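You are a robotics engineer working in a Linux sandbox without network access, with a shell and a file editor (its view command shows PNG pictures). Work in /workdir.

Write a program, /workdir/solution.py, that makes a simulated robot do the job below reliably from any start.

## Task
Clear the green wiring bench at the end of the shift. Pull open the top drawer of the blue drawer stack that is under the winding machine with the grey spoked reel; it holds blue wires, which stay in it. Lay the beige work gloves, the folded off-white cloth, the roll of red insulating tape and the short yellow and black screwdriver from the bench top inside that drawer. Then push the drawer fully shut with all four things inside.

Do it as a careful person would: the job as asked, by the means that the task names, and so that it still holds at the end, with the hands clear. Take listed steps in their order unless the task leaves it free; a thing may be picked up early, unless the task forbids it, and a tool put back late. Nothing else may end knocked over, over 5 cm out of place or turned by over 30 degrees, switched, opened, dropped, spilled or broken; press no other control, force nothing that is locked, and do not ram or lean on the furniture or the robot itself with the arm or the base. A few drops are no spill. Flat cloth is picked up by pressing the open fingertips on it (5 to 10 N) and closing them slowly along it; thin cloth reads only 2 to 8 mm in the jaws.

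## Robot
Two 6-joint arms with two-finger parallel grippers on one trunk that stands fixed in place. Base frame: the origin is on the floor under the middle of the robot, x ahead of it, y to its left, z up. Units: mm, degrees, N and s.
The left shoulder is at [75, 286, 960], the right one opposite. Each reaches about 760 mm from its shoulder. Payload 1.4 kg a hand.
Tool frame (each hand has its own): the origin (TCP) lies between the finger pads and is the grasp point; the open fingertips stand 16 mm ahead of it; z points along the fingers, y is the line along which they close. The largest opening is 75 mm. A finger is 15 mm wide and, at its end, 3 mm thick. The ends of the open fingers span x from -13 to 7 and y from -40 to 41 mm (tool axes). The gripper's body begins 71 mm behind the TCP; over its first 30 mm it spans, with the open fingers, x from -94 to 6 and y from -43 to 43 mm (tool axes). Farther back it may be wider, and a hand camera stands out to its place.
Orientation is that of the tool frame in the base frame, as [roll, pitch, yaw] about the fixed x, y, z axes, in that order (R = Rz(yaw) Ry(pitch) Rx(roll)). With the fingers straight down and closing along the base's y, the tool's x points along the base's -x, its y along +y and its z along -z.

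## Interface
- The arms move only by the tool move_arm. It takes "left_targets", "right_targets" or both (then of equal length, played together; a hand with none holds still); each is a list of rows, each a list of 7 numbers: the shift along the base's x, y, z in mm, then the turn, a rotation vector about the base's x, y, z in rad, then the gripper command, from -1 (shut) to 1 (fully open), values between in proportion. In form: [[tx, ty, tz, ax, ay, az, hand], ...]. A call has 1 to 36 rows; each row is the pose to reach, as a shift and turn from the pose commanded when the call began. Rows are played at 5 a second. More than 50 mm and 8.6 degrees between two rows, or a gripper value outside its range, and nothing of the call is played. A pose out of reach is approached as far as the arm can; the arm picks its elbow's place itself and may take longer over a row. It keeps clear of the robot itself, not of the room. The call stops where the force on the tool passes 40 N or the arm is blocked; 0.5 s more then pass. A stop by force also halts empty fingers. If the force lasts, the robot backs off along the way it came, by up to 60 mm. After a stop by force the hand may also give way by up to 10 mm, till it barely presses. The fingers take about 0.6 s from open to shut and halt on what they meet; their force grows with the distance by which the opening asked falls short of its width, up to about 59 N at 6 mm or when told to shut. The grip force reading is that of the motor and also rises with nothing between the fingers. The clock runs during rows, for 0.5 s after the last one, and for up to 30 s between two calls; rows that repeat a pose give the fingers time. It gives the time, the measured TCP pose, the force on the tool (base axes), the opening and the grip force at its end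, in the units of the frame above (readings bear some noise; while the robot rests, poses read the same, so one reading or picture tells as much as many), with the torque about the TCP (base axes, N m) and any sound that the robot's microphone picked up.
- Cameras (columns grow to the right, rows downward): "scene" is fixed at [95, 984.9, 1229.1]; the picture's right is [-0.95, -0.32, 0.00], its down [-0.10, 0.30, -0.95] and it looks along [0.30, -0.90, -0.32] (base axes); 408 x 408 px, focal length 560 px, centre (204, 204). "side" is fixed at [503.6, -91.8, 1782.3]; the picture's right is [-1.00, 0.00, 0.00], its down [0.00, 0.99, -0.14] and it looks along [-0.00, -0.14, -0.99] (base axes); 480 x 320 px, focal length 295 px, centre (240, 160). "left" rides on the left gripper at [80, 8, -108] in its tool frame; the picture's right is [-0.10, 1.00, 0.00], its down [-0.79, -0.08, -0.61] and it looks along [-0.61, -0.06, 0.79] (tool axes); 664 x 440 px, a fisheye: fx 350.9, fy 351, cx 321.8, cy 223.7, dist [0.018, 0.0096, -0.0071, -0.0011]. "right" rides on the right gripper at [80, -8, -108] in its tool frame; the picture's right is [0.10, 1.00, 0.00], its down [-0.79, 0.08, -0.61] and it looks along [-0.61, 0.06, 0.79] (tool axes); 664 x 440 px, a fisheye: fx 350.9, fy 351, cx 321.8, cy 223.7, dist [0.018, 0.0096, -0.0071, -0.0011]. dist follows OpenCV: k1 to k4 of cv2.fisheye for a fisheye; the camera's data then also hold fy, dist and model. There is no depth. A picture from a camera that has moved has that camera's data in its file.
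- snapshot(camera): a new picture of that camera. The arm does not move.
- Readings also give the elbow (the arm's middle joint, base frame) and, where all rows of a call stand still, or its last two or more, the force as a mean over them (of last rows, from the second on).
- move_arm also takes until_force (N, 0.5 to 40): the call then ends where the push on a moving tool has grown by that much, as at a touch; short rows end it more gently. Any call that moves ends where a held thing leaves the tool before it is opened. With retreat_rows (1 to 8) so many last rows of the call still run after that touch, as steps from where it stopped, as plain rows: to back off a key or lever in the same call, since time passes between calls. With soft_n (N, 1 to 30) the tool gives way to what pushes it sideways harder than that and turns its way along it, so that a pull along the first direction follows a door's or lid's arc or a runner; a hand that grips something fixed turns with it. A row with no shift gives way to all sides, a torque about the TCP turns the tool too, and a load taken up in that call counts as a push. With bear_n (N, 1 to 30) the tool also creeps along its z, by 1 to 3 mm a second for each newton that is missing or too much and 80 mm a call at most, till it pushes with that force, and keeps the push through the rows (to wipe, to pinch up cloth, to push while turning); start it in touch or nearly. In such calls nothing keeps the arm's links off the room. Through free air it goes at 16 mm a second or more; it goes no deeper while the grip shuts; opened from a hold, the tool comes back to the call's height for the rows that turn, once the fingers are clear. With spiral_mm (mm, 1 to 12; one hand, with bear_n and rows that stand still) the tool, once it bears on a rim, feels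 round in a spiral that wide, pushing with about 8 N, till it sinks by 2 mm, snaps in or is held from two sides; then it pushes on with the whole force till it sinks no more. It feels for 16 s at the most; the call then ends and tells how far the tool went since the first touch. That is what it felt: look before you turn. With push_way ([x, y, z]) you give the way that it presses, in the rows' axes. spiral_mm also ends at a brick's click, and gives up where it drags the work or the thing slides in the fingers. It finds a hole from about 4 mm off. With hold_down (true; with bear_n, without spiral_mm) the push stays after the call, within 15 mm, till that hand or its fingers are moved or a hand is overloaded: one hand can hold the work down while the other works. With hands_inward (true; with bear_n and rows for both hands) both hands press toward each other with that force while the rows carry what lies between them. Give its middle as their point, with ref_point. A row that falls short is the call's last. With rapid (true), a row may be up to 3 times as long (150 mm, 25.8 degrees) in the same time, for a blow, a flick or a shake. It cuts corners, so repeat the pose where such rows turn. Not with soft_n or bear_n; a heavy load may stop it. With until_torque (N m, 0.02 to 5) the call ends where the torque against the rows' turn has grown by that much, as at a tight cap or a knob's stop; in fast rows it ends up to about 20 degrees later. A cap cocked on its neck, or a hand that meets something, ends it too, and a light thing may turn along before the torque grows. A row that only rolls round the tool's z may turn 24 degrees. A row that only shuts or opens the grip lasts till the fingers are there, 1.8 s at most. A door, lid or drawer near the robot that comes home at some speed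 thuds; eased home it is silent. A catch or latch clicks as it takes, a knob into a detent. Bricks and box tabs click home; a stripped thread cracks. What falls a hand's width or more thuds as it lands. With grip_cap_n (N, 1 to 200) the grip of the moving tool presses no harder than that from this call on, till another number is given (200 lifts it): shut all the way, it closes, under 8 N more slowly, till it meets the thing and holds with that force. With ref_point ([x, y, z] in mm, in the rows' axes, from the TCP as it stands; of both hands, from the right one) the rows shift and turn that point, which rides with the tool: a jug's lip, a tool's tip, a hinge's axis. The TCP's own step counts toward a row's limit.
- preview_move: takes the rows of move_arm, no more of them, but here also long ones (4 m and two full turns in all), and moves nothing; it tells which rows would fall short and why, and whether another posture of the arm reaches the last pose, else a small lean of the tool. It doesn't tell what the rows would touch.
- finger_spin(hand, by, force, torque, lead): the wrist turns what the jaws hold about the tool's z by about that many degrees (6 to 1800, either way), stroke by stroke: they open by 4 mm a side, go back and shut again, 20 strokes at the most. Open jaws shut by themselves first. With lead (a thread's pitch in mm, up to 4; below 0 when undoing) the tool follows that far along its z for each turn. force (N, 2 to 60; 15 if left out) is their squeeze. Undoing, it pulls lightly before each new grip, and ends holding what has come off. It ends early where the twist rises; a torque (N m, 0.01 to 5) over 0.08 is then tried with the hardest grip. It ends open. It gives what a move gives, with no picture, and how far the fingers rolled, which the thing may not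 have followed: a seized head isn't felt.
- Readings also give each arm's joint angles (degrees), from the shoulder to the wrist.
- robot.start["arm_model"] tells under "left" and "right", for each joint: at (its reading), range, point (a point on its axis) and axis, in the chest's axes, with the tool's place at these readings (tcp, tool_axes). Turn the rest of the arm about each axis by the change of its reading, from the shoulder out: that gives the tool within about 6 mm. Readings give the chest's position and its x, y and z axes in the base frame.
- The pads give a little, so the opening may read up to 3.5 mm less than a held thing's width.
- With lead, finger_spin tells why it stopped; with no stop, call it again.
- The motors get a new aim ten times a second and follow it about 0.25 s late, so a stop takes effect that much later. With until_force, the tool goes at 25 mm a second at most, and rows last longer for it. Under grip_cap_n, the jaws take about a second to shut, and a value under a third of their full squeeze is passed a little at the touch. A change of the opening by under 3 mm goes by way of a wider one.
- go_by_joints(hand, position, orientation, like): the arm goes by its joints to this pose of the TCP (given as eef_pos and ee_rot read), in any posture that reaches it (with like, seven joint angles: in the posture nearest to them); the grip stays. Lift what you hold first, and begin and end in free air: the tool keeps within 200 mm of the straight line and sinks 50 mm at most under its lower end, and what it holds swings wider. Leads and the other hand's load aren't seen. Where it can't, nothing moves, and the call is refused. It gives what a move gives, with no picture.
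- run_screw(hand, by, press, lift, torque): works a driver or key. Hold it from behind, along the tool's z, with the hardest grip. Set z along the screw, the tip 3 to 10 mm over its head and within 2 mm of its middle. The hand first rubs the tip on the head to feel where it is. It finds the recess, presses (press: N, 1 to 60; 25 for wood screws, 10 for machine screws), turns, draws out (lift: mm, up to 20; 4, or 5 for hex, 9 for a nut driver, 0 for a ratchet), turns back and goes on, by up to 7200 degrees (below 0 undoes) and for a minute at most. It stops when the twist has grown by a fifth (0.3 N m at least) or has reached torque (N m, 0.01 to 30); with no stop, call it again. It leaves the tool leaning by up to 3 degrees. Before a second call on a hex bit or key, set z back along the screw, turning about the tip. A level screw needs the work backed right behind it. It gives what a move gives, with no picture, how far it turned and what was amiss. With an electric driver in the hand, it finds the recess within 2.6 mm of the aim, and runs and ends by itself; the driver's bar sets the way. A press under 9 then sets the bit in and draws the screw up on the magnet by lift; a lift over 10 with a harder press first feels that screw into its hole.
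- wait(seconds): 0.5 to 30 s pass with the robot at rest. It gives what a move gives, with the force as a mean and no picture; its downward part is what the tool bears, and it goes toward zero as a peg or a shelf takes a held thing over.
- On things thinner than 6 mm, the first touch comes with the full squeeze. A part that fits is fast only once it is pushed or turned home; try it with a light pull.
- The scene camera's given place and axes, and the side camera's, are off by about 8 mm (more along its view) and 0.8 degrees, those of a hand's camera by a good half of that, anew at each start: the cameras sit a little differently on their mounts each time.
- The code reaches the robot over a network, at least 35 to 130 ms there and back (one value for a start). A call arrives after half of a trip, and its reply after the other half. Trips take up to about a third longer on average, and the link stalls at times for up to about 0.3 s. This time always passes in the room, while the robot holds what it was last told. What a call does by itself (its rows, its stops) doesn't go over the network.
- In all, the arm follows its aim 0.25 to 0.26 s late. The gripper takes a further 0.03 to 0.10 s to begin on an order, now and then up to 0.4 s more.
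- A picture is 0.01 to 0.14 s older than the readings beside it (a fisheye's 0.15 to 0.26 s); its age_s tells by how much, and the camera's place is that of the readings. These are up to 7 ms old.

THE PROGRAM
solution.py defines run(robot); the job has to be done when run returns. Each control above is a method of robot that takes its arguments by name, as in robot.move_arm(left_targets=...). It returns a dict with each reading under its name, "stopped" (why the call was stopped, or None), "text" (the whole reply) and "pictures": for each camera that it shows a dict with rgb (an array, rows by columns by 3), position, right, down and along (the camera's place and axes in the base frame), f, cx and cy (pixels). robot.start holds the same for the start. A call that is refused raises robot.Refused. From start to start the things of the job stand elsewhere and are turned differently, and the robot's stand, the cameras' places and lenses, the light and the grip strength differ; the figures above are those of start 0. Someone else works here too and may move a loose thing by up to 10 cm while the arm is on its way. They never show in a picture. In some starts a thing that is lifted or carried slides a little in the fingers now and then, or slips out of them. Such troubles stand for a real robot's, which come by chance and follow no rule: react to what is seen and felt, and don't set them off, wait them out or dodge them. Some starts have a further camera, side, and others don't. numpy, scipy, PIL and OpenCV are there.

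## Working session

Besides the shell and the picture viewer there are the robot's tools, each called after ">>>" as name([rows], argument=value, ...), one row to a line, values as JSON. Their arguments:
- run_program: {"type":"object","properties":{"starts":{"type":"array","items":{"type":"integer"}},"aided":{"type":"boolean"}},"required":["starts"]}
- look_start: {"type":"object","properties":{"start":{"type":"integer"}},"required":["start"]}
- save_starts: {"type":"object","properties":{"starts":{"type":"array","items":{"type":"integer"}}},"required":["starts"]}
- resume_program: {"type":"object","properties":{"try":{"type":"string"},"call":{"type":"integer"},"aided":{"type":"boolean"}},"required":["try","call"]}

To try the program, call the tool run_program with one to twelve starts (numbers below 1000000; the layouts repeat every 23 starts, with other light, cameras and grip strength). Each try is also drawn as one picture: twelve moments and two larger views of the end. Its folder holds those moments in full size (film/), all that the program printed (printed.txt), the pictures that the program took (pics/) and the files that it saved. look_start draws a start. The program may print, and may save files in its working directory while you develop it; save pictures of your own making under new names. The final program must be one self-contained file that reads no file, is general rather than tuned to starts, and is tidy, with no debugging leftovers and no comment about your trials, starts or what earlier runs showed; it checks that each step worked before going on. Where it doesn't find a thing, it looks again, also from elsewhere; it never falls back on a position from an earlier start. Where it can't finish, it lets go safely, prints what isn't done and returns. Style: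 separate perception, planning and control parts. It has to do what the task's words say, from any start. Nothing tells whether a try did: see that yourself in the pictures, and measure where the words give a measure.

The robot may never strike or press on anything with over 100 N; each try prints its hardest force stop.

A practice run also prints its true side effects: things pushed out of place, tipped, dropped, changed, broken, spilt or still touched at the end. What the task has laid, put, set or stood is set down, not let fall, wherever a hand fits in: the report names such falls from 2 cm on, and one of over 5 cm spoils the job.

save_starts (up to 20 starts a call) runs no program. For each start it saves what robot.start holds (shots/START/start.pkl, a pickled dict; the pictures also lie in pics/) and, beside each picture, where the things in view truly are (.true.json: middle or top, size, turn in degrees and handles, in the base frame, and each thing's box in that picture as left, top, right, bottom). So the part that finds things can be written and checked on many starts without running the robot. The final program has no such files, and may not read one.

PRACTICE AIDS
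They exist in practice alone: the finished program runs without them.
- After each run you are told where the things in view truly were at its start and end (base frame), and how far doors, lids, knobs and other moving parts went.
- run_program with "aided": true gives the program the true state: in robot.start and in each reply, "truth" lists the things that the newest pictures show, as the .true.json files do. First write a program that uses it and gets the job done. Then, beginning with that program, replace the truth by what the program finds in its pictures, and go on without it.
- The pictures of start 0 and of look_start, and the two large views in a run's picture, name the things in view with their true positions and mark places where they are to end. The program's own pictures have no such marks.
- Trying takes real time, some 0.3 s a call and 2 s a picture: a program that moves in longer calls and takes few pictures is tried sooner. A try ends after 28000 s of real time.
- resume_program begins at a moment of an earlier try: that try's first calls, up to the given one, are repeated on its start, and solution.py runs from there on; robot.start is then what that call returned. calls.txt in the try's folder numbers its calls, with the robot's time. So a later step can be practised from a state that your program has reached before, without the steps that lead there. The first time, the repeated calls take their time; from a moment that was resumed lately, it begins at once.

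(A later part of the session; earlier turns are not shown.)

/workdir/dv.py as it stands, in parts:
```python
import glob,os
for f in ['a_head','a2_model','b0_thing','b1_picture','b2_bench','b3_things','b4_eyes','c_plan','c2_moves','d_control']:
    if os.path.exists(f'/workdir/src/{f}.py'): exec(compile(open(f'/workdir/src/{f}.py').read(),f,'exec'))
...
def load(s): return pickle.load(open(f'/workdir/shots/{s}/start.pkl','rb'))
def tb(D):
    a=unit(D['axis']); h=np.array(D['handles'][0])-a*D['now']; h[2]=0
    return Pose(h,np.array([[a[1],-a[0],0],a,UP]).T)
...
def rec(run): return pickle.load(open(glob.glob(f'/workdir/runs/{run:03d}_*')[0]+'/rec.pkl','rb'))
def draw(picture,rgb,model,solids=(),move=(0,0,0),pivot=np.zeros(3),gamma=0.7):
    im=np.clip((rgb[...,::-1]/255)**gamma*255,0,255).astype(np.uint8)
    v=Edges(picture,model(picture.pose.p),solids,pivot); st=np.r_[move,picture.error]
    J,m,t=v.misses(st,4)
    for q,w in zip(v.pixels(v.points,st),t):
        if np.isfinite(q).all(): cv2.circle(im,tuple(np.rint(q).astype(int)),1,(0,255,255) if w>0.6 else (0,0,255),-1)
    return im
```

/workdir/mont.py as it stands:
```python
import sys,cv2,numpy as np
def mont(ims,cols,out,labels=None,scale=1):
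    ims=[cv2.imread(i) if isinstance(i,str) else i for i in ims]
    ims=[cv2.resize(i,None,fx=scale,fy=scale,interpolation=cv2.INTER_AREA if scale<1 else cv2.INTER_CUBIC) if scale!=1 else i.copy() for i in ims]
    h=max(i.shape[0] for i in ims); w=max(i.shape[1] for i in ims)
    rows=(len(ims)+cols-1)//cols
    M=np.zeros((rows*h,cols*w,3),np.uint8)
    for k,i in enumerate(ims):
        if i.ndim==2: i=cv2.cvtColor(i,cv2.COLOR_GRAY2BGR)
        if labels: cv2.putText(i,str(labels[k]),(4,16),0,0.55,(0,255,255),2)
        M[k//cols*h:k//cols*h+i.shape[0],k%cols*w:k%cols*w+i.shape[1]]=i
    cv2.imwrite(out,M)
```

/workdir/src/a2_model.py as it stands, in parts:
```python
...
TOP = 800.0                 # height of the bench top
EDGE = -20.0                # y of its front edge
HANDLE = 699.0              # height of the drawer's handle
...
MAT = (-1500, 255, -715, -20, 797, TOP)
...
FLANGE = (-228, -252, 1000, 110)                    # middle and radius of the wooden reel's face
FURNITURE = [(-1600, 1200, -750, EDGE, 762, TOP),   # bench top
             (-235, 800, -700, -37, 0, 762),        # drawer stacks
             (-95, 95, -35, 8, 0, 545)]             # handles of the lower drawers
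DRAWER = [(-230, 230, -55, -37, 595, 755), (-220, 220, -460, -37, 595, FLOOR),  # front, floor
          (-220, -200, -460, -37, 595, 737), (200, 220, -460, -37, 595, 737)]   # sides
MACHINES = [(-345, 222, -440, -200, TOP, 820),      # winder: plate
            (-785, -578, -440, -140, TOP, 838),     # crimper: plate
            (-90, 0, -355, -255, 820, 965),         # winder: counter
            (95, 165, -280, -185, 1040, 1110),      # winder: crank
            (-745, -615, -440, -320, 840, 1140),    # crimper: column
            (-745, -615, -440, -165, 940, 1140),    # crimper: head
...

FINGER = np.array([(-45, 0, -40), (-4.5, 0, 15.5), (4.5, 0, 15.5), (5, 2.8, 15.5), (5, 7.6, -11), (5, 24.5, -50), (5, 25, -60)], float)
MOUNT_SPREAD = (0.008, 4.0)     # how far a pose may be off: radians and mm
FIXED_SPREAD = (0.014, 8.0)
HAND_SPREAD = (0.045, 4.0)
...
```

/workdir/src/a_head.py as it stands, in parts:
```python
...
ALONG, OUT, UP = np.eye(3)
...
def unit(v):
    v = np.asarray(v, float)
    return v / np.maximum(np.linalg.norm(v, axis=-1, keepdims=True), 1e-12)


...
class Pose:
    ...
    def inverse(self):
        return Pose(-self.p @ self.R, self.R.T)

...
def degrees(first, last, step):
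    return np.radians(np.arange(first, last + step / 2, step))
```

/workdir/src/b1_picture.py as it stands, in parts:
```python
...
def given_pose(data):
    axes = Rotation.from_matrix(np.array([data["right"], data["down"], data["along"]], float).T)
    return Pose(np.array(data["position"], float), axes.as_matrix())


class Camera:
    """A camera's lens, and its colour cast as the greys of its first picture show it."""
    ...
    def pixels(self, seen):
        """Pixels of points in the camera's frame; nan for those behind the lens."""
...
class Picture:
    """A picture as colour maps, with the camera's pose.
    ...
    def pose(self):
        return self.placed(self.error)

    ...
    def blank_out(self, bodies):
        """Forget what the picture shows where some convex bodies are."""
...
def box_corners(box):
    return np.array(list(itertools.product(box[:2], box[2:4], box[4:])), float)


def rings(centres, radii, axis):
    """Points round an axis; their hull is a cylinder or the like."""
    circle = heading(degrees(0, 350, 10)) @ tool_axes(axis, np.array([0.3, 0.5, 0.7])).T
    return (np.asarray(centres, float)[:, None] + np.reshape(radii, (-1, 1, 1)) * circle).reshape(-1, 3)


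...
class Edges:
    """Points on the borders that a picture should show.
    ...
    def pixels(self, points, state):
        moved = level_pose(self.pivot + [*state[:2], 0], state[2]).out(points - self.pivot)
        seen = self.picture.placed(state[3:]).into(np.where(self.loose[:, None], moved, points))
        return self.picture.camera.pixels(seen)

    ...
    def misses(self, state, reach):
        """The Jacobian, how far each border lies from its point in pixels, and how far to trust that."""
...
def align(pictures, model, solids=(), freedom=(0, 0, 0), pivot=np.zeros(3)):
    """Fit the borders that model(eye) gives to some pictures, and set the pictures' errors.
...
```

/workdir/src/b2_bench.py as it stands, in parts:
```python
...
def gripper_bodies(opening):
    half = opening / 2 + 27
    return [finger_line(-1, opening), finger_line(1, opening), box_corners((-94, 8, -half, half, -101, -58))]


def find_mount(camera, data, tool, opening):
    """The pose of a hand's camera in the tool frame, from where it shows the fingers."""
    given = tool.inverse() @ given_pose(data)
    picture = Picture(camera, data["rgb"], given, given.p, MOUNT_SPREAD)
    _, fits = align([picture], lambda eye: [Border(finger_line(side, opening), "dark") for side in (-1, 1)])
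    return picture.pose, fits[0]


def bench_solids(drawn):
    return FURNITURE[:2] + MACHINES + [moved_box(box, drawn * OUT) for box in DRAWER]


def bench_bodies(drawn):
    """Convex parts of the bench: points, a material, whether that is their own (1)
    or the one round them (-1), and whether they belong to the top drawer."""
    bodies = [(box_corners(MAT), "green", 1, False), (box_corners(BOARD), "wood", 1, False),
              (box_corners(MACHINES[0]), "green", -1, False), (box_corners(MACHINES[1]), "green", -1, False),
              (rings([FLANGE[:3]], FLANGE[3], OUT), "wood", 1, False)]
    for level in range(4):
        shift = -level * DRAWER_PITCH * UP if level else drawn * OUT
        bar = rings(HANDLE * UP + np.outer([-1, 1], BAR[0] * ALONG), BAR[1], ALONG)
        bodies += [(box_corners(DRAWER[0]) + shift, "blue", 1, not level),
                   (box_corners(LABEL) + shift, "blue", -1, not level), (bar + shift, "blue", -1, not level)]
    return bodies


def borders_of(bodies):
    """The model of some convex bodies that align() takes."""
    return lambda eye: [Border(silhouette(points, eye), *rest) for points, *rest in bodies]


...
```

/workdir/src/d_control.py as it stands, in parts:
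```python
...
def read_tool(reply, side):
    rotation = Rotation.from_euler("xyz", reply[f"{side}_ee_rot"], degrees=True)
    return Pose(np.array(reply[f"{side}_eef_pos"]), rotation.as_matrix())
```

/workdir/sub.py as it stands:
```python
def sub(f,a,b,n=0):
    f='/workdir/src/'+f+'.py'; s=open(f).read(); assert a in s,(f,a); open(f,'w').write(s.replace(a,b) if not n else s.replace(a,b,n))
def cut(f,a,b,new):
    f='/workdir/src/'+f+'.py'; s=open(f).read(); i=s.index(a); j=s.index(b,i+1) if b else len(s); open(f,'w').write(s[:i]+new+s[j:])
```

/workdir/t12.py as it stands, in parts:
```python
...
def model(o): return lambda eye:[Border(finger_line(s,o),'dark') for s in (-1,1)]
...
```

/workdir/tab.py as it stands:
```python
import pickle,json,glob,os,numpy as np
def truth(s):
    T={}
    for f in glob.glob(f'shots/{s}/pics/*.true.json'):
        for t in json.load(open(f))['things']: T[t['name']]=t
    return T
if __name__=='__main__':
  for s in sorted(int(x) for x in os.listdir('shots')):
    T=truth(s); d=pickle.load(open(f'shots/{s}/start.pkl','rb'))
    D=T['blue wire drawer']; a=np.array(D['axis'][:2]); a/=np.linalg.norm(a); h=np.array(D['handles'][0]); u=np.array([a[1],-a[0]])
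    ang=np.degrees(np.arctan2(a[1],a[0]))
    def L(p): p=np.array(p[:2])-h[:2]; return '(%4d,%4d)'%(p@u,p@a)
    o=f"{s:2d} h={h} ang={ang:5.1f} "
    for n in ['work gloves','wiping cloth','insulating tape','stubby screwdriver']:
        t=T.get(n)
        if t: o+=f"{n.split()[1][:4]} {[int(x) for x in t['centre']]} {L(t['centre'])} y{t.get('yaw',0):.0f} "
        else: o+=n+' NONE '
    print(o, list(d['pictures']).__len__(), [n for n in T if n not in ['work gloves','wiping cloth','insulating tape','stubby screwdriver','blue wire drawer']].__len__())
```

View /workdir/v/a.png

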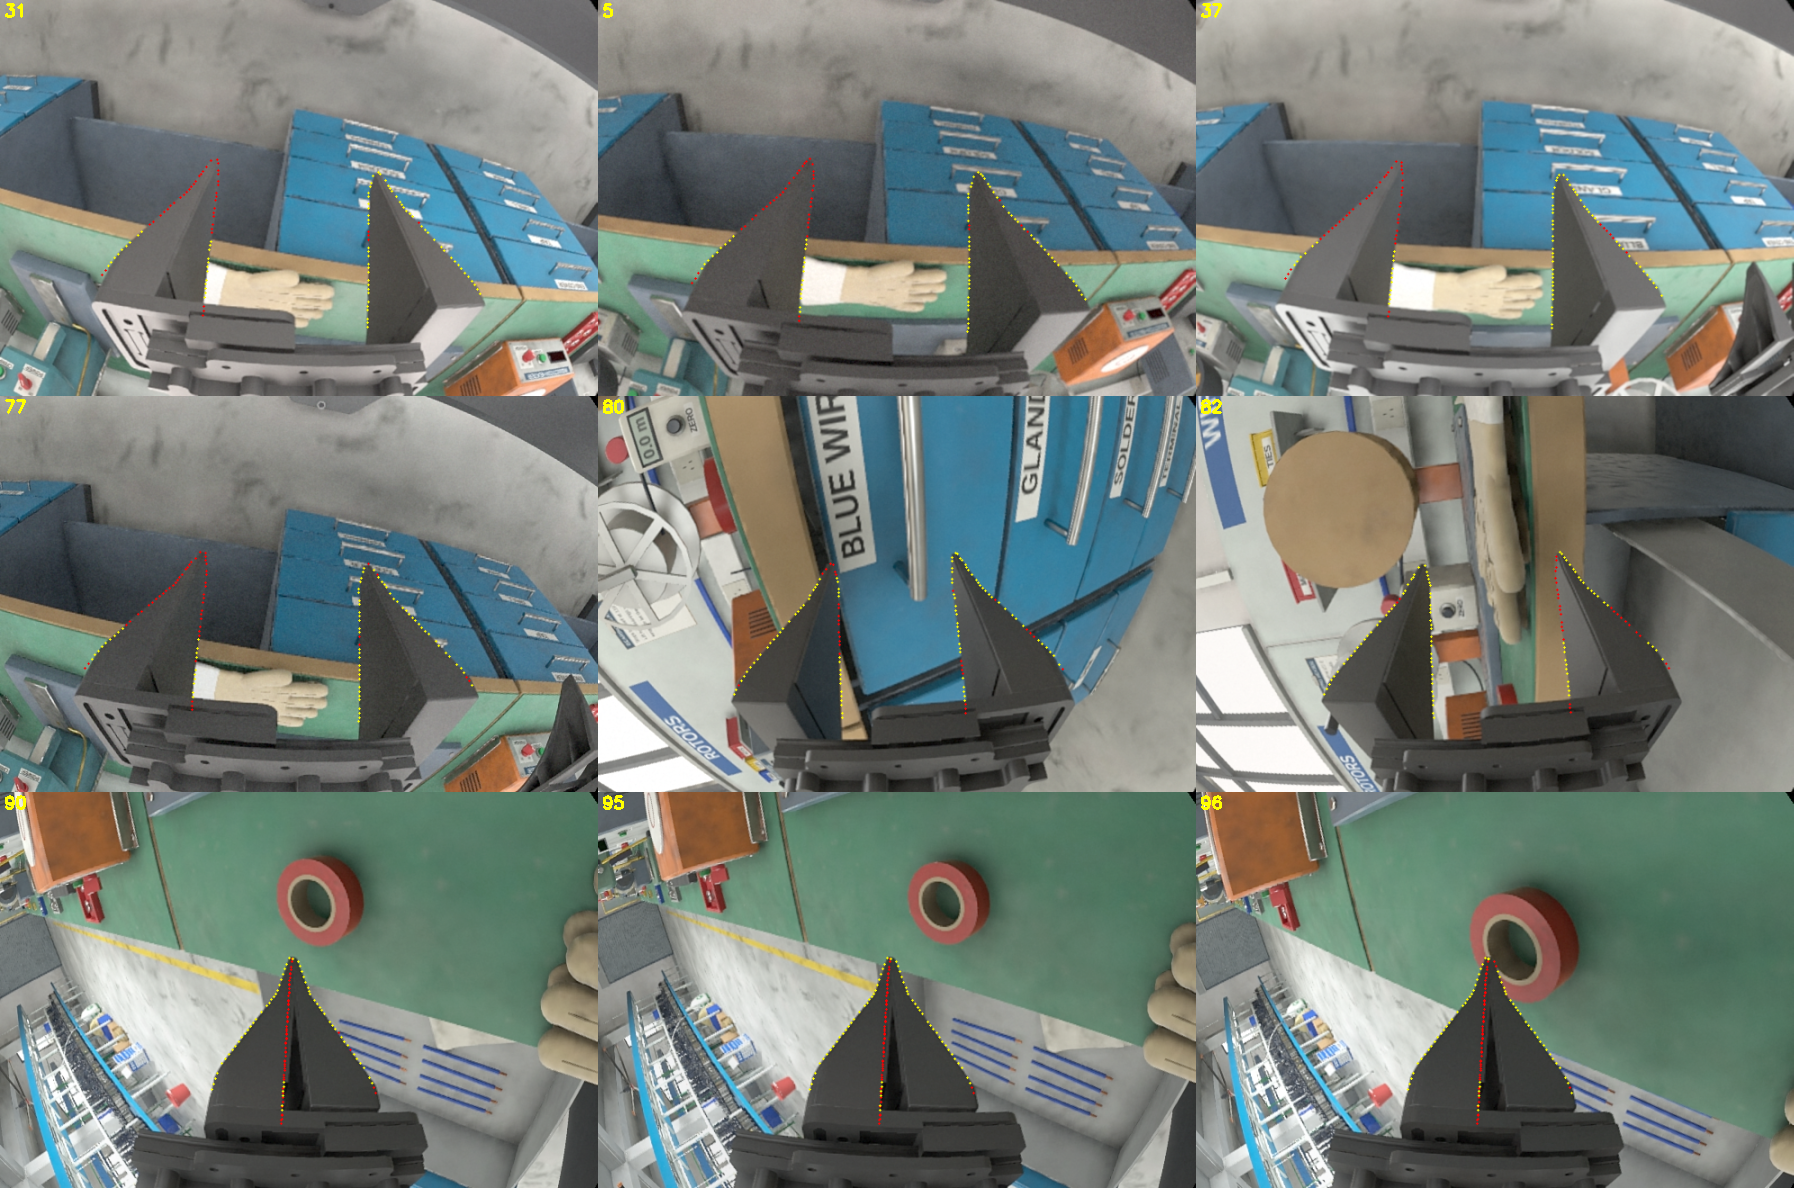

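```bash
cd /workdir && python - <<'E'
from sub import *
cut('a2_model','FINGER =','MOUNT_SPREAD','''FINGER = np.array([(-44, 0, -38.5), (-7.6, 0, 15.3), (4.9, 0, 15.9), (7.3, 1.6, 14.2),      # its outline, from
                   (7.7, 6.2, -13.3), (7.7, 21.7, -50.5), (8.5, 22.6, -59.6)])              # the pad's plane
''')
E
cat >> dv.py <<'E'
class Rig:
    """cameras of a start"""
    def __init__(s,n):
        s.d=d=load(n); s.cam={k:Camera(p) for k,p in d['pictures'].items()}
        s.mount={h:find_mount(s.cam[h],d['pictures'][h],read_tool(d,h),75)[0] for h in('left','right')}
        T=truth(n); s.T=T; s.base=tb((T if 'blue wire drawer' in T else truth(n%23))['blue wire drawer']).inverse()
    def pic(s,name,data=None,read=None,base=None):
        data=data or s.d['pictures'][name]; read=read or s.d; base=base or s.base
        if name in s.mount:
            t=base@read_tool(read,name)
            p=Picture(s.cam[name],data['rgb'],s.mount[name],np.zeros(3),HAND_SPREAD); p.blank_out(gripper_bodies(read[name+'_opening']))
            p.given=t@s.mount[name]; p.pivot=t.p; p.tool=t
        else:
            g=base@given_pose(data); p=Picture(s.cam[name],data['rgb'],g,g.p,FIXED_SPREAD)
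        p.rgb=data['rgb']; p.name=name
        return p
def true_drawn(R):
    last=0
    for r in R:
        for t in r['truth'] or []:
            if 'drawer' in t['name'] and 'now' in t: last=t['now']
        r['drawn']=last
    return R
E
cat > t13.py <<'E'
from dv import *
import dv
def slim(p):
    p.maps={k:p.maps[k] for k in('green','blue','wood')}; return p
P=[]
for s in range(30):
    g=Rig(s)
    for n in g.cam: p=slim(g.pic(n)); p.drawn=0; p.tag=(s,n); P.append(p)
    if s==0:
        for run in (10,11):
            for i,r in enumerate(true_drawn(rec(run))):
                if r['cam'] in g.mount: p=slim(g.pic(r['cam'],r['pic'],r['read'])); p.drawn=r['drawn']; p.tag=(run,i); P.append(p)
print(len(P))
def get(): return np.r_[dv.MAT,dv.BOARD,dv.MACHINES[0],dv.MACHINES[1],dv.FLANGE,dv.DRAWER[0],dv.LABEL,dv.BAR,dv.DRAWER_PITCH]
def put(x):
    dv.MAT,dv.BOARD,dv.MACHINES[0],dv.MACHINES[1]=map(tuple,x[:24].reshape(4,6)); dv.FLANGE=tuple(x[24:28]); dv.DRAWER[0]=tuple(x[28:34]); dv.LABEL=tuple(x[34:40]); dv.BAR=tuple(x[40:42]); dv.DRAWER_PITCH=x[42]
x0=get(); sig=np.full(43,8.); sig[[0,5,6,16,22]]=1e-3; sig[[4,8,11,30,36]]=2; n=43
def tie(a,b): r=np.zeros(n); r[a]=1; r[b]=-1; return r
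ties=[tie(36,37),tie(37,31),tie(4,11),tie(8,3)]
for it in range(7):
    x=get(); N=np.diag(sig**-2); b=-(x-x0)/sig**2; res=[]
    for r in ties: N+=100*np.outer(r,r); b-=100*r*(r@x)
    cache={}
    for p in P:
        if p.drawn not in cache:
            B=bench_bodies(p.drawn); D=[]
            for k in range(n): y=x.copy(); y[k]+=1; put(y); D.append([c[0]-d[0] for c,d in zip(bench_bodies(p.drawn),B)])
            put(x); cache[p.drawn]=B,[np.stack(d,-1) for d in zip(*D)]
        B,D=cache[p.drawn]; model=borders_of(B); sol=bench_solids(p.drawn)
        if it==3: p.error=np.zeros(6)
        p.fit=align([p],model,sol)[1]
        bs=model(p.pose.p); v=Edges(p,bs,sol,np.zeros(3)); st=np.r_[0,0,0,p.error]
        J,m,t=v.misses(st,8 if it<2 else 5); JD=np.zeros((len(m),n))
        px=v.pixels(v.points,st); nr=unit(v.pixels(v.ahead,st)-px)@[[0,-1],[1,0]]
        g=np.stack([np.sum((v.pixels(v.points+.1*e,st)-px)*nr,1)/.1 for e in np.eye(3)],1)
        for ow in set(v.owners):
            I=np.flatnonzero(v.owners==ow); L=bs[ow].line; idx=np.argmin(np.linalg.norm(L[:,None]-B[ow][0],axis=2),1)
            a,bb=L[:-1],L[1:]; q=v.points[I,None]; f=np.clip(np.sum((q-a)*(bb-a),2)/(np.sum((bb-a)**2,1)+1e-9),0,1)
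            sg=np.argmin(np.linalg.norm(a+f[...,None]*(bb-a)-q,axis=2),1); f=f[np.arange(len(I)),sg][:,None,None]
            JD[I]=np.einsum('ij,ijk->ik',g[I],(1-f)*D[ow][idx[sg]]+f*D[ow][idx[sg+1]])
        A=np.nan_to_num(JD)*t[:,None]/2; C=J[:,3:]*t[:,None]/2; r=m*t/2
        Ncc=np.linalg.inv(C.T@C+np.diag(p.spread**-2)); bc=C.T@r-p.error*p.spread**-2
        w=1 if isinstance(p.tag[1],str) else .5
        N+=w*(A.T@A-A.T@C@Ncc@C.T@A); b+=w*(A.T@r-A.T@C@Ncc@bc); res+=list(m[t>.3])
    put(x+np.linalg.solve(N,b)); print(it,np.std(res),len(res),flush=True)
x=get(); sd=np.sqrt(np.diag(np.linalg.inv(N)))
for nm,a,c in [('MAT',0,6),('BOARD',6,12),('W',12,18),('C',18,24),('FL',24,28),('FRONT',28,34),('LABEL',34,40),('BAR',40,43)]: print(nm,x[a:c],sd[a:c])
for nm in ('scene','side','left','right'):
    E=np.array([p.error for p in P if p.tag[1]==nm]); print(nm,np.degrees(E[:,:3]).mean(0),E[:,3:].mean(0),np.degrees(E[:,:3]).std(0),E[:,3:].std(0))
Q=[p for p in P if p.tag[0]==11 and not isinstance(p.tag[1],str)]
for p in Q: print(p.tag,p.name,p.fit,np.degrees(p.error[:3]),p.error[3:])
mont([draw(p,p.rgb,borders_of(bench_bodies(p.drawn)),bench_solids(p.drawn)) for p in Q if p.tag[1] in(0,1,2,7,9,14,15,21,24,26,30,31)],3,'v/a.png',None,1)
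E
timeout 570 python t13.py
```

```text
178
0 1.7014149237206888 60366
1 1.2610701130798294 56106
2 0.851055757361421 54740
3 0.8562867203511658 54828
4 0.8800549249613896 48655
5 0.8431932417657719 47912
6 0.8435636750278197 47803
MAT [-1500.    248.1  -707.8   -25.4   797.    800. ] [0.  0.6 0.8 0.4 1.4 0. ]
BOARD [-1500.    254.    -25.4   -23.3   758.8   797. ] [0.  1.1 0.4 0.2 0.2 1.4]
W [-339.4  217.8 -439.5 -201.2  800.   819. ] [0.4 0.7 0.6 0.3 0.  0.2]
C [-768.4 -571.6 -458.3 -145.7  800.   838. ] [1.  0.5 0.9 0.3 0.  0.5]
FL [-228.9 -247.2  998.7  111. ] [0.4 0.3 0.2 0.1]
FRONT [-237.2  239.8  -49.5  -37.6  581.8  747.2] [0.3 0.5 0.4 0.2 0.3 0.2]
LABEL [-77.4  76.7 -36.4 -37.1 710.2 744.9] [0.4 0.3 0.2 0.2 0.2 0.1]
BAR [ 87.9   6.6 163.6] [0.3 0.  0.2]
scene [ 0.1 -0.1  0.2] [0.3 1.2 1.6] [0.3 0.4 0.4] [8.2 5.3 4.3]
side [-0.   0.1  0.2] [ 0.6 -3.3 -5.4] [0.3 0.3 0.2] [2.8 2.3 4.4]
left [ 0.9 -0.7 -0.3] [ 2.6 -0.2 -0.9] [2.3 1.6 2.2] [4.1 2.9 1.5]
right [-0.2  0.1  0.6] [ 0.4 -2.5  1.1] [1.4 2.  2.2] [2.  2.5 1.9]
(11, 0) left [356 124] [-1.2  0.7  1.7] [-4.7  3.4  7.3]
(11, 1) left [ 84 172] [-0.2  0.1  1.4] [-3.5  3.   2.4]
(11, 2) left [129   0] [-1.3  1.6  1.1] [-1.2  3.5  4.1]
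(11, 3) left [168   0] [-1.2  0.   2. ] [-3.5  3.4  2.1]
(11, 5) left [98  0] [-1.1 -0.3  2. ] [0.5 0.8 0.6]
(11, 7) left [125   0] [-0.8 -0.4  1.3] [0.5 0.9 3.2]
(11, 8) right [183  31] [-0.3 -3.7 -3.2] [-8.7 -6.1  5.2]
(11, 9) right [134  27] [-0.4 -3.8 -3.1] [-8.3 -5.2  3.5]
(11, 10) right [173  47] [-0.1 -3.5 -2.6] [-9.5 -8.   4.1]
(11, 11) right [227   0] [ 2.5 -3.9 -2.5] [ 3.6  3.  -0.8]
(11, 12) right [152   1] [ 2.5 -4.  -3.3] [-0.   5.6  2.6]
(11, 13) right [18  0] [-10.2  -2.7  -3.4] [ 0.1 -2.1  3.5]
(11, 14) right [119   0] [ 2.3 -3.6 -3.1] [-2.4  4.8 -3. ]
(11, 15) right [144   0] [ 1.2 -3.2 -0.6] [1.  2.1 8.2]
(11, 16) right [122   0] [ 1.6 -3.9 -0.2] [ 1.1 -2.2  8.2]
(11, 17) right [42  0] [-1.4 -0.6 -5.1] [-1.8  0.9  9.1]
(11, 18) right [66  0] [-0.5 -4.9  0.9] [-4.2 -0.7  5.9]
(11, 19) right [143   0] [ 1.4 -4.4  0.1] [-4.2  1.9 12.3]
(11, 20) right [189   0] [ 1.8 -3.8 -1.7] [-3.6 -0.6  2.9]
(11, 21) right [159   0] [ 1.9 -3.7 -1.6] [-2.6 -1.4  3.3]
(11, 22) right [146   0] [ 1.9 -3.7 -1.6] [-1.8 -1.4  4.5]
(11, 23) right [147   0] [ 1.8 -3.7 -1.7] [-2.1 -0.7  1.8]
(11, 24) right [173   0] [ 2.6 -3.9 -2.9] [ 0.5  6.1 -5.4]
(11, 25) right [185   0] [-1.3 -3.8 -3.1] [-3.3 -7.3  2.7]
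(11, 26) right [96  0] [-1.2 -3.7 -3. ] [-3.6 -4.8  3.7]
(11, 27) right [143   0] [-1.6 -2.1 -2.9] [-3.4 -7.  -2.8]
(11, 28) right [117   0] [-1.1 -3.4 -3.1] [-3.4 -4.4  3.5]
(11, 29) right [135   0] [ 1.8 -2.9 -3.6] [ 0.1  3.6 -5.5]
(11, 30) left [ 86 166] [-0.3  0.   1.7] [-2.9  5.4  3.3]
(11, 31) left [367 105] [-0.7  1.1  1.8] [-4.7  3.6  4.2]
```

View /workdir/v/a.png

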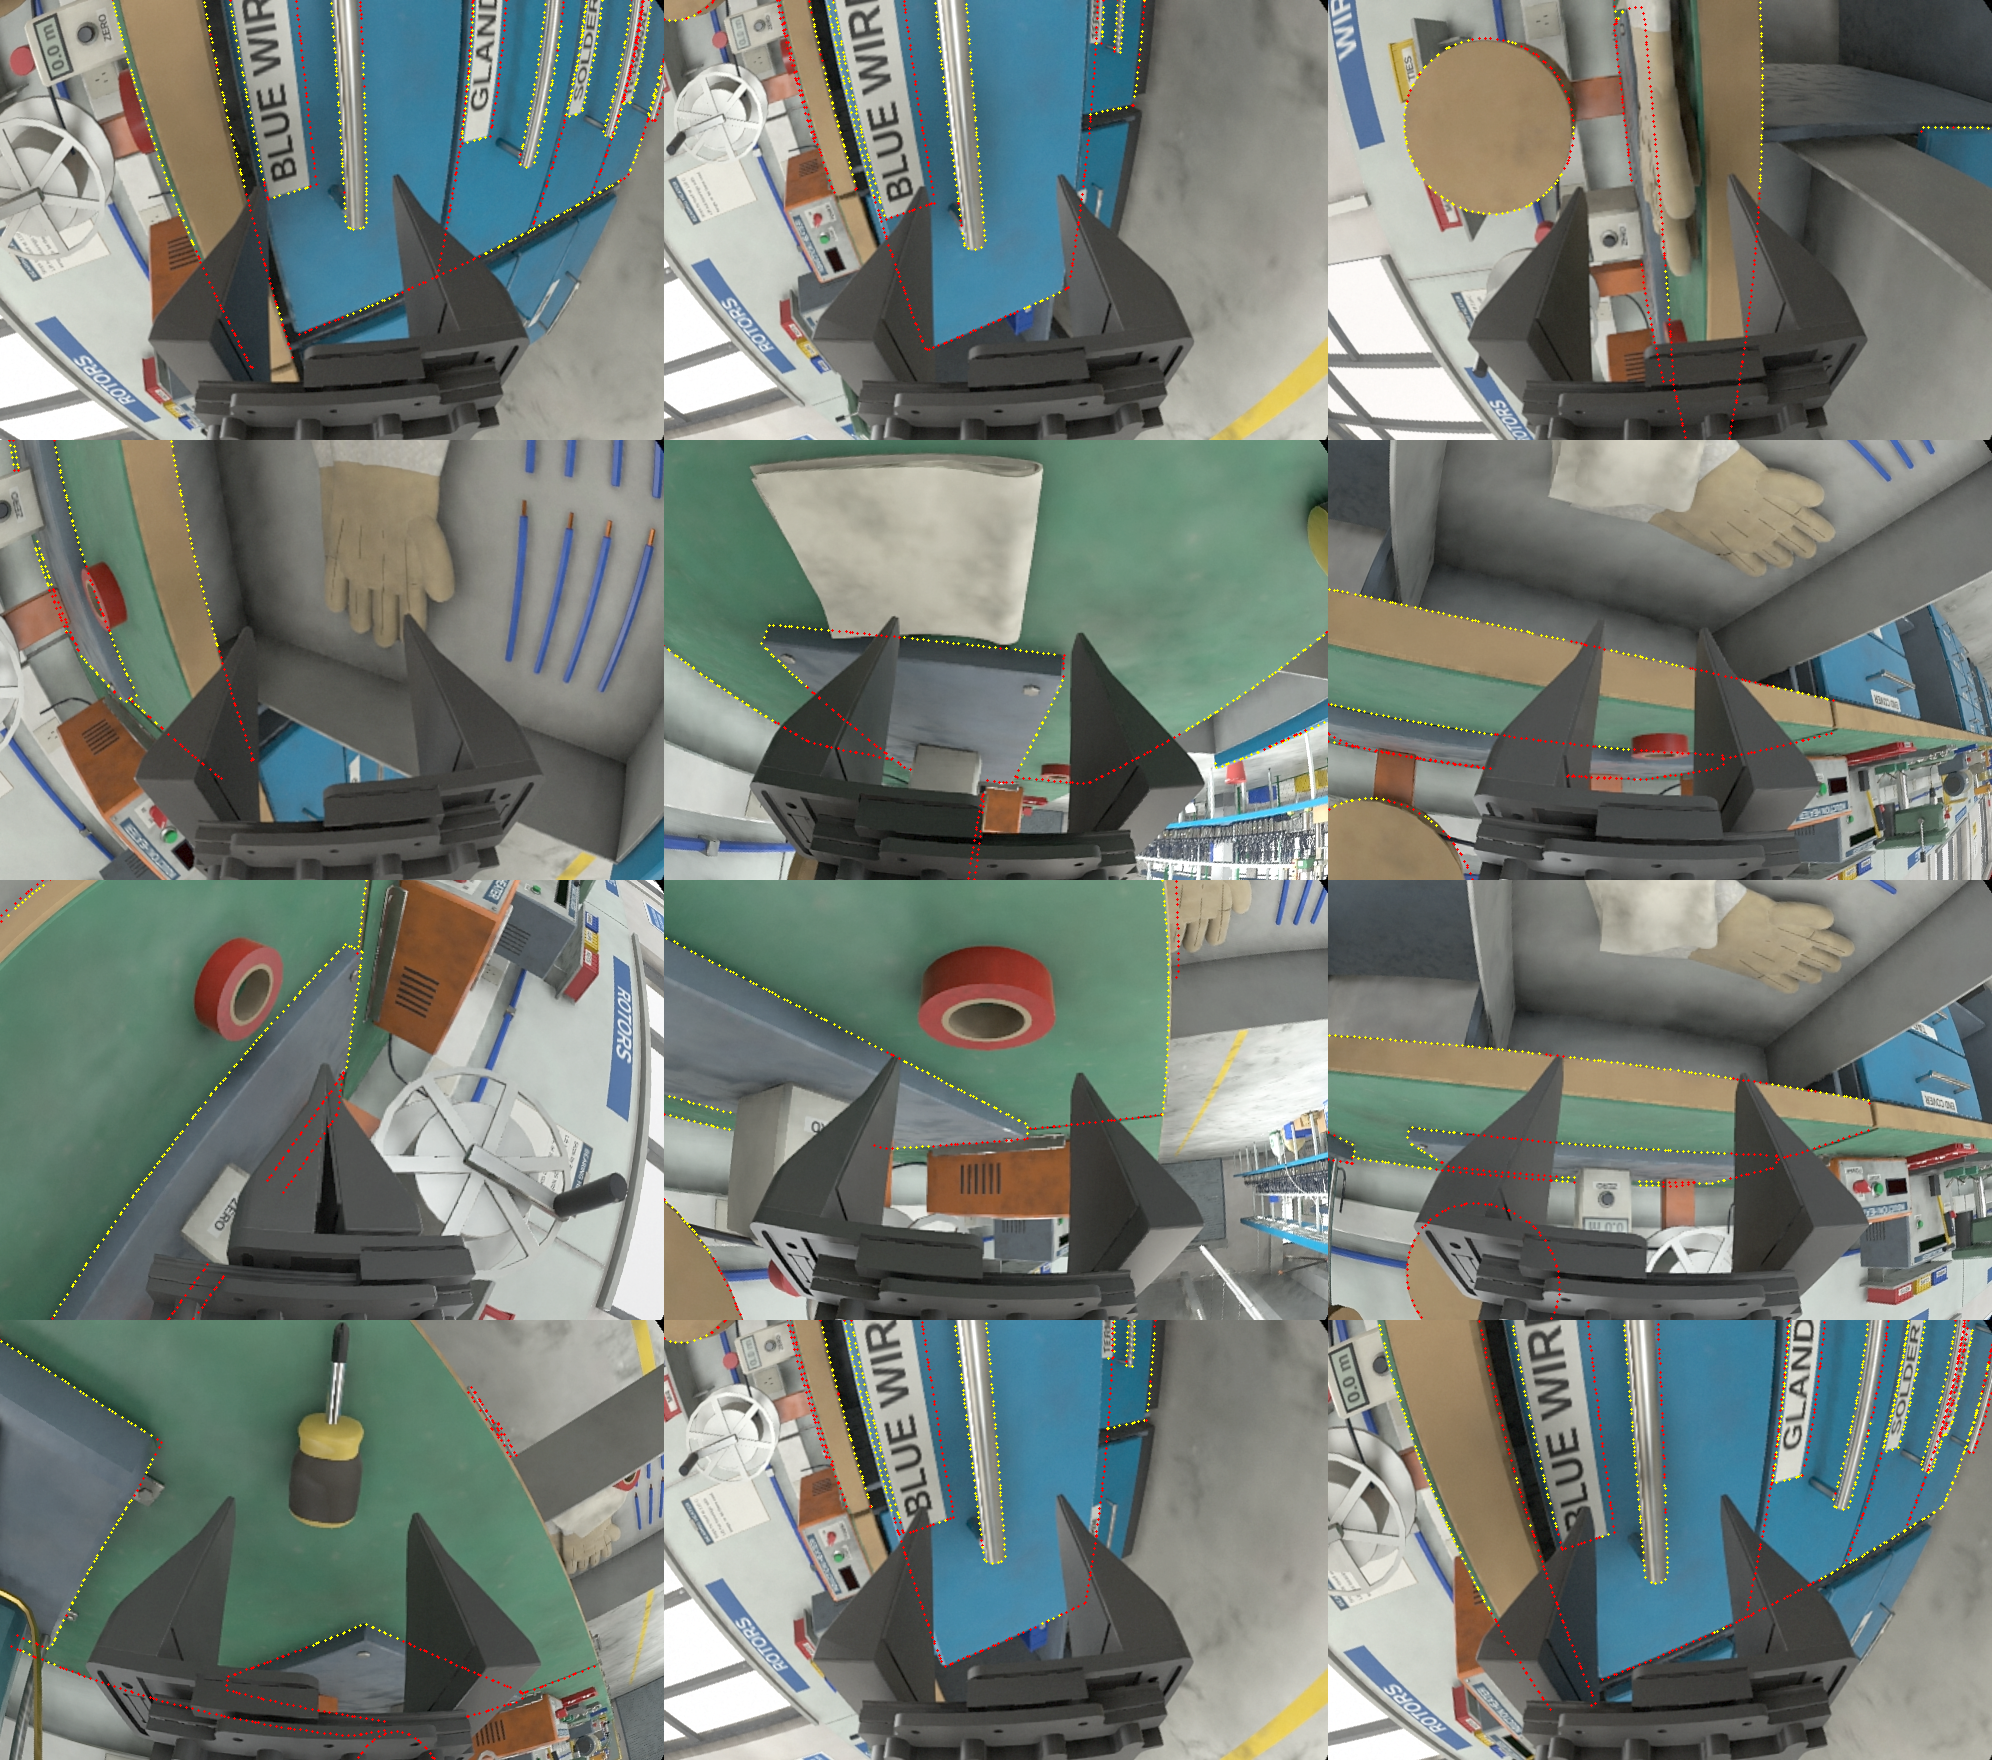

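```bash
cd /workdir && python - <<'E'
from sub import *
sub('a2_model','EDGE = -20.0','EDGE = -24.0')
cut('a2_model','MAT =','FURNITURE =','''MAT = (-1500, 248, -708, -26, 797, TOP)
BOARD = (-1500, 254, -26, EDGE, 759, 797)           # the wooden edge under the mat
LABELS = [(-76, 76, -37, -37, 714, 745), (-76, 76, -37, -37, 547, 581)]     # of the top drawer and the next
STACK = (-237, 239, -50, -37, 90, 585)              # fronts of the lower drawers
BAR = (88, 6.5)                                     # a handle's half length and radius
HANDLES = (535.5, 163.6)                            # height of the second handle, and drop to the next
FLANGE = (-229, -247, 999, 111)                     # middle and radius of the wooden reel's face
''')
sub('a2_model','(-235, 800, -700, -37, 0, 762)','(-235, 800, -700, -39, 0, 762)')
sub('a2_model','(-1600, 1200, -750, EDGE, 762, TOP)','(-1600, 1200, -750, EDGE - 1, 760, TOP)')
sub('a2_model','(-230, 230, -55, -37, 595, 755)','(-237, 239, -52, -37, 588, 748)')
sub('a2_model','(-345, 222, -440, -200, TOP, 820)','(-340, 218, -440, -201, TOP, 819)')
sub('a2_model','(-785, -578, -440, -140, TOP, 838)','(-770, -572, -458, -146, TOP, 838)')
cut('b2_bench','    bodies = [(box_corners(MAT)','def borders_of','''    bar = rings(np.outer([-1, 1], BAR[0] * ALONG), BAR[1], ALONG)
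    bodies = [(box_corners(MAT), "green", 1, False), (box_corners(BOARD), "wood", 1, False),
              (box_corners(MACHINES[0]), "green", -1, False), (box_corners(MACHINES[1]), "green", -1, False),
              (rings([FLANGE[:3]], FLANGE[3], OUT), "wood", 1, False), (box_corners(STACK), "blue", 1, False),
              (box_corners(DRAWER[0]) + drawn * OUT, "blue", 1, True),
              (box_corners(LABELS[0]) + drawn * OUT, "blue", -1, True), (bar + [0, drawn, HANDLE], "blue", -1, True)]
    for drop in np.arange(3) * HANDLES[1]:
        bodies += [(box_corners(LABELS[1]) - drop * UP, "blue", -1, False),
                   (bar + (HANDLES[0] - drop) * UP, "blue", -1, False)]
    return bodies


''')
s=open('t13.py').read()
i=s.index('def get()'); j=s.index('for it in range(7)')
s=s[:i]+'''NB=15
bias=np.zeros(NB)
def get(): return np.r_[dv.MAT,dv.BOARD,dv.MACHINES[0],dv.MACHINES[1],dv.FLANGE,dv.DRAWER[0],dv.LABELS[0],dv.LABELS[1],dv.STACK,dv.BAR,dv.HANDLES,bias]
def put(x):
    dv.MAT,dv.BOARD,dv.MACHINES[0],dv.MACHINES[1]=map(tuple,x[:24].reshape(4,6)); dv.FLANGE=tuple(x[24:28]); dv.DRAWER[0],dv.LABELS[0],dv.LABELS[1],dv.STACK=map(tuple,x[28:52].reshape(4,6)); dv.BAR=tuple(x[52:54]); dv.HANDLES=tuple(x[54:56]); bias[:]=x[56:]
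x0=get(); n=len(x0); sig=np.full(n,8.); sig[[0,5,6,16,22]]=1e-3; sig[[4,8,11,30,36,48]]=2; sig[56:]=.5
def tie(a,b): r=np.zeros(n); r[a]=1; r[b]=-1; return r
ties=[tie(36,37),tie(37,31),tie(4,11),tie(8,3),tie(42,43),tie(43,49)]
'''+s[j:]
s=s.replace("        A=np.nan_to_num(JD)","        JD[np.arange(len(m)),56+v.owners]=1; m=m-bias[v.owners]\n        A=np.nan_to_num(JD)")
s=s.replace("('LABEL',34,40),('BAR',40,43)","('LABEL',34,40),('L2',40,46),('STACK',46,52),('BAR',52,56),('bias',56,n)").replace("else .5","else 1")
open('t13.py','w').write(s)
E
timeout 570 python t13.py
```

```text
178
0 1.2249561848294164 61050
1 1.0248209798759165 60312
2 0.7661600293534485 58944
3 0.773480284535578 59062
4 0.7800684615841859 58955
5 0.7798175657657146 58992
6 0.7796647701421051 58981
MAT [-1500.    253.4  -713.1   -23.1   795.2   800. ] [0.  0.6 0.8 0.2 0.1 0. ]
BOARD [-1500.    256.6   -22.9   -21.8   758.9   795.4] [0.  1.  0.2 0.2 0.1 0.1]
W [-338.3  220.4 -439.7 -200.8  800.   818.7] [0.4 0.7 0.5 0.3 0.  0.2]
C [-766.3 -569.3 -458.3 -143.4  800.   838. ] [0.9 0.5 0.9 0.3 0.  0.5]
FL [-228.6 -247.2  997.9  107.8] [0.3 0.3 0.2 0.2]
FRONT [-238.   240.1  -51.6  -34.6  581.6  747.1] [0.4 0.6 0.6 0.3 0.3 0.2]
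LABEL [-74.4  74.6 -34.5 -34.6 715.5 743.8] [0.7 0.4 0.3 0.3 0.1 0.1]
L2 [-73.7  74.2 -35.1 -35.2 552.7 580.5] [0.8 0.5 0.3 0.3 0.4 0.4]
STACK [-239.1  245.1  -51.5  -35.2   97.6  592.5] [0.5 0.7 0.6 0.3 1.3 1.6]
BAR [ 87.5   5.9 535.8 162.9] [0.3 0.1 0.2 0.3]
bias [-0.9 -0.4 -0.  -0.2  1.  -1.4 -1.   0.9  0.5  1.2  0.3  1.2  0.4  1.1  0.5] [0.1 0.  0.1 0.1 0.1 0.1 0.1 0.1 0.1 0.1 0.1 0.1 0.1 0.1 0.1]
scene [ 0.2 -0.1  0.1] [-1.7 -0.5  1.2] [0.4 0.4 0.4] [8.1 4.9 4.4]
side [-0.2 -0.1  0.1] [ 0.8  3.2 -0.9] [0.4 0.3 0.2] [2.5 4.4 4.5]
left [ 0.9 -0.9 -0.2] [ 0.7  1.2 -0.3] [2.3 1.7 2.2] [2.8 3.  1.7]
right [-0.4 -0.1  0.6] [ 0.2 -0.8  0. ] [1.4 1.9 2.3] [2.2 2.5 2.4]
(11, 0) left [360 187] [-1.2  0.2  2.6] [-7.5  3.6  7.1]
(11, 1) left [113 185] [-0.3 -0.2  1.9] [-3.7  0.9  1.8]
(11, 2) left [193   0] [-1.1  1.6  1.1] [-2.2  1.   4. ]
(11, 3) left [254   0] [-0.4  3.1 -0.5] [3.3 4.5 4.3]
(11, 5) left [201   0] [-0.5  0.6 -0.1] [-2.   3.8  2.6]
(11, 7) left [218   0] [-0.7 -0.3  1.6] [0.5 2.8 3.4]
(11, 8) right [175  28] [-0.4 -3.8 -3.3] [-8.8 -5.   6. ]
(11, 9) right [143  26] [-0.4 -3.9 -3.3] [-8.3 -4.2  4. ]
(11, 10) right [171  44] [-0.2 -3.5 -2.6] [-10.1  -5.9   5.1]
(11, 11) right [405   0] [ 2.6 -4.  -2.3] [0.1 6.3 1.1]
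(11, 12) right [257   1] [ 2.4 -4.1 -3. ] [-0.   5.5  2. ]
(11, 13) right [12  0] [-5.   5.6 -1.9] [-0.7  1.   4.6]
(11, 14) right [242   0] [ 2.6 -3.8 -2.4] [ 1.5  9.1 -0.8]
(11, 15) right [186   0] [ 1.9 -3.4 -0.1] [ 0.   2.8 10.3]
(11, 16) right [141   0] [ 1.8 -3.7 -0.6] [ 1.1  3.3 10.9]
(11, 17) right [60  0] [-0.7 -0.8 -1. ] [1.7 0.7 7.8]
(11, 18) right [156   0] [ 2.1 -4.6  1. ] [-7.8  3.5 12.7]
(11, 19) right [215   0] [ 1.8 -4.6  0.5] [-8.2  3.3 13.7]
(11, 20) right [181   0] [ 2.  -3.8 -1.7] [-6.6  1.   4.7]
(11, 21) right [167   0] [ 2.  -3.7 -1.6] [-5.5  0.5  4.4]
(11, 22) right [147   0] [ 1.9 -3.7 -1.6] [-4.5  0.5  5.1]
(11, 23) right [152   0] [ 1.9 -3.7 -1.7] [-5.2  1.2  3. ]
(11, 24) right [322   0] [ 2.7 -3.9 -2.8] [ 1.7  8.7 -4.4]
(11, 25) right [197   0] [-1.5 -3.8 -3.1] [-1.1 -5.1  1.9]
(11, 26) right [209   0] [-1.6 -4.1 -2.9] [-1.3 -5.2  0.3]
(11, 27) right [189   0] [-1.7 -2.2 -2.8] [-1.1 -5.  -3.4]
(11, 28) right [220   0] [-1.5 -4.  -2.9] [-1.5 -4.9 -0.6]
(11, 29) right [289   0] [ 1.9 -2.9 -3.6] [ 2.3  6.2 -4.1]
(11, 30) left [120 170] [-0.3 -0.3  2. ] [-2.8  3.3  2.8]
(11, 31) left [355 192] [-0.7  0.6  2.4] [-7.4  4.1  4.1]
```

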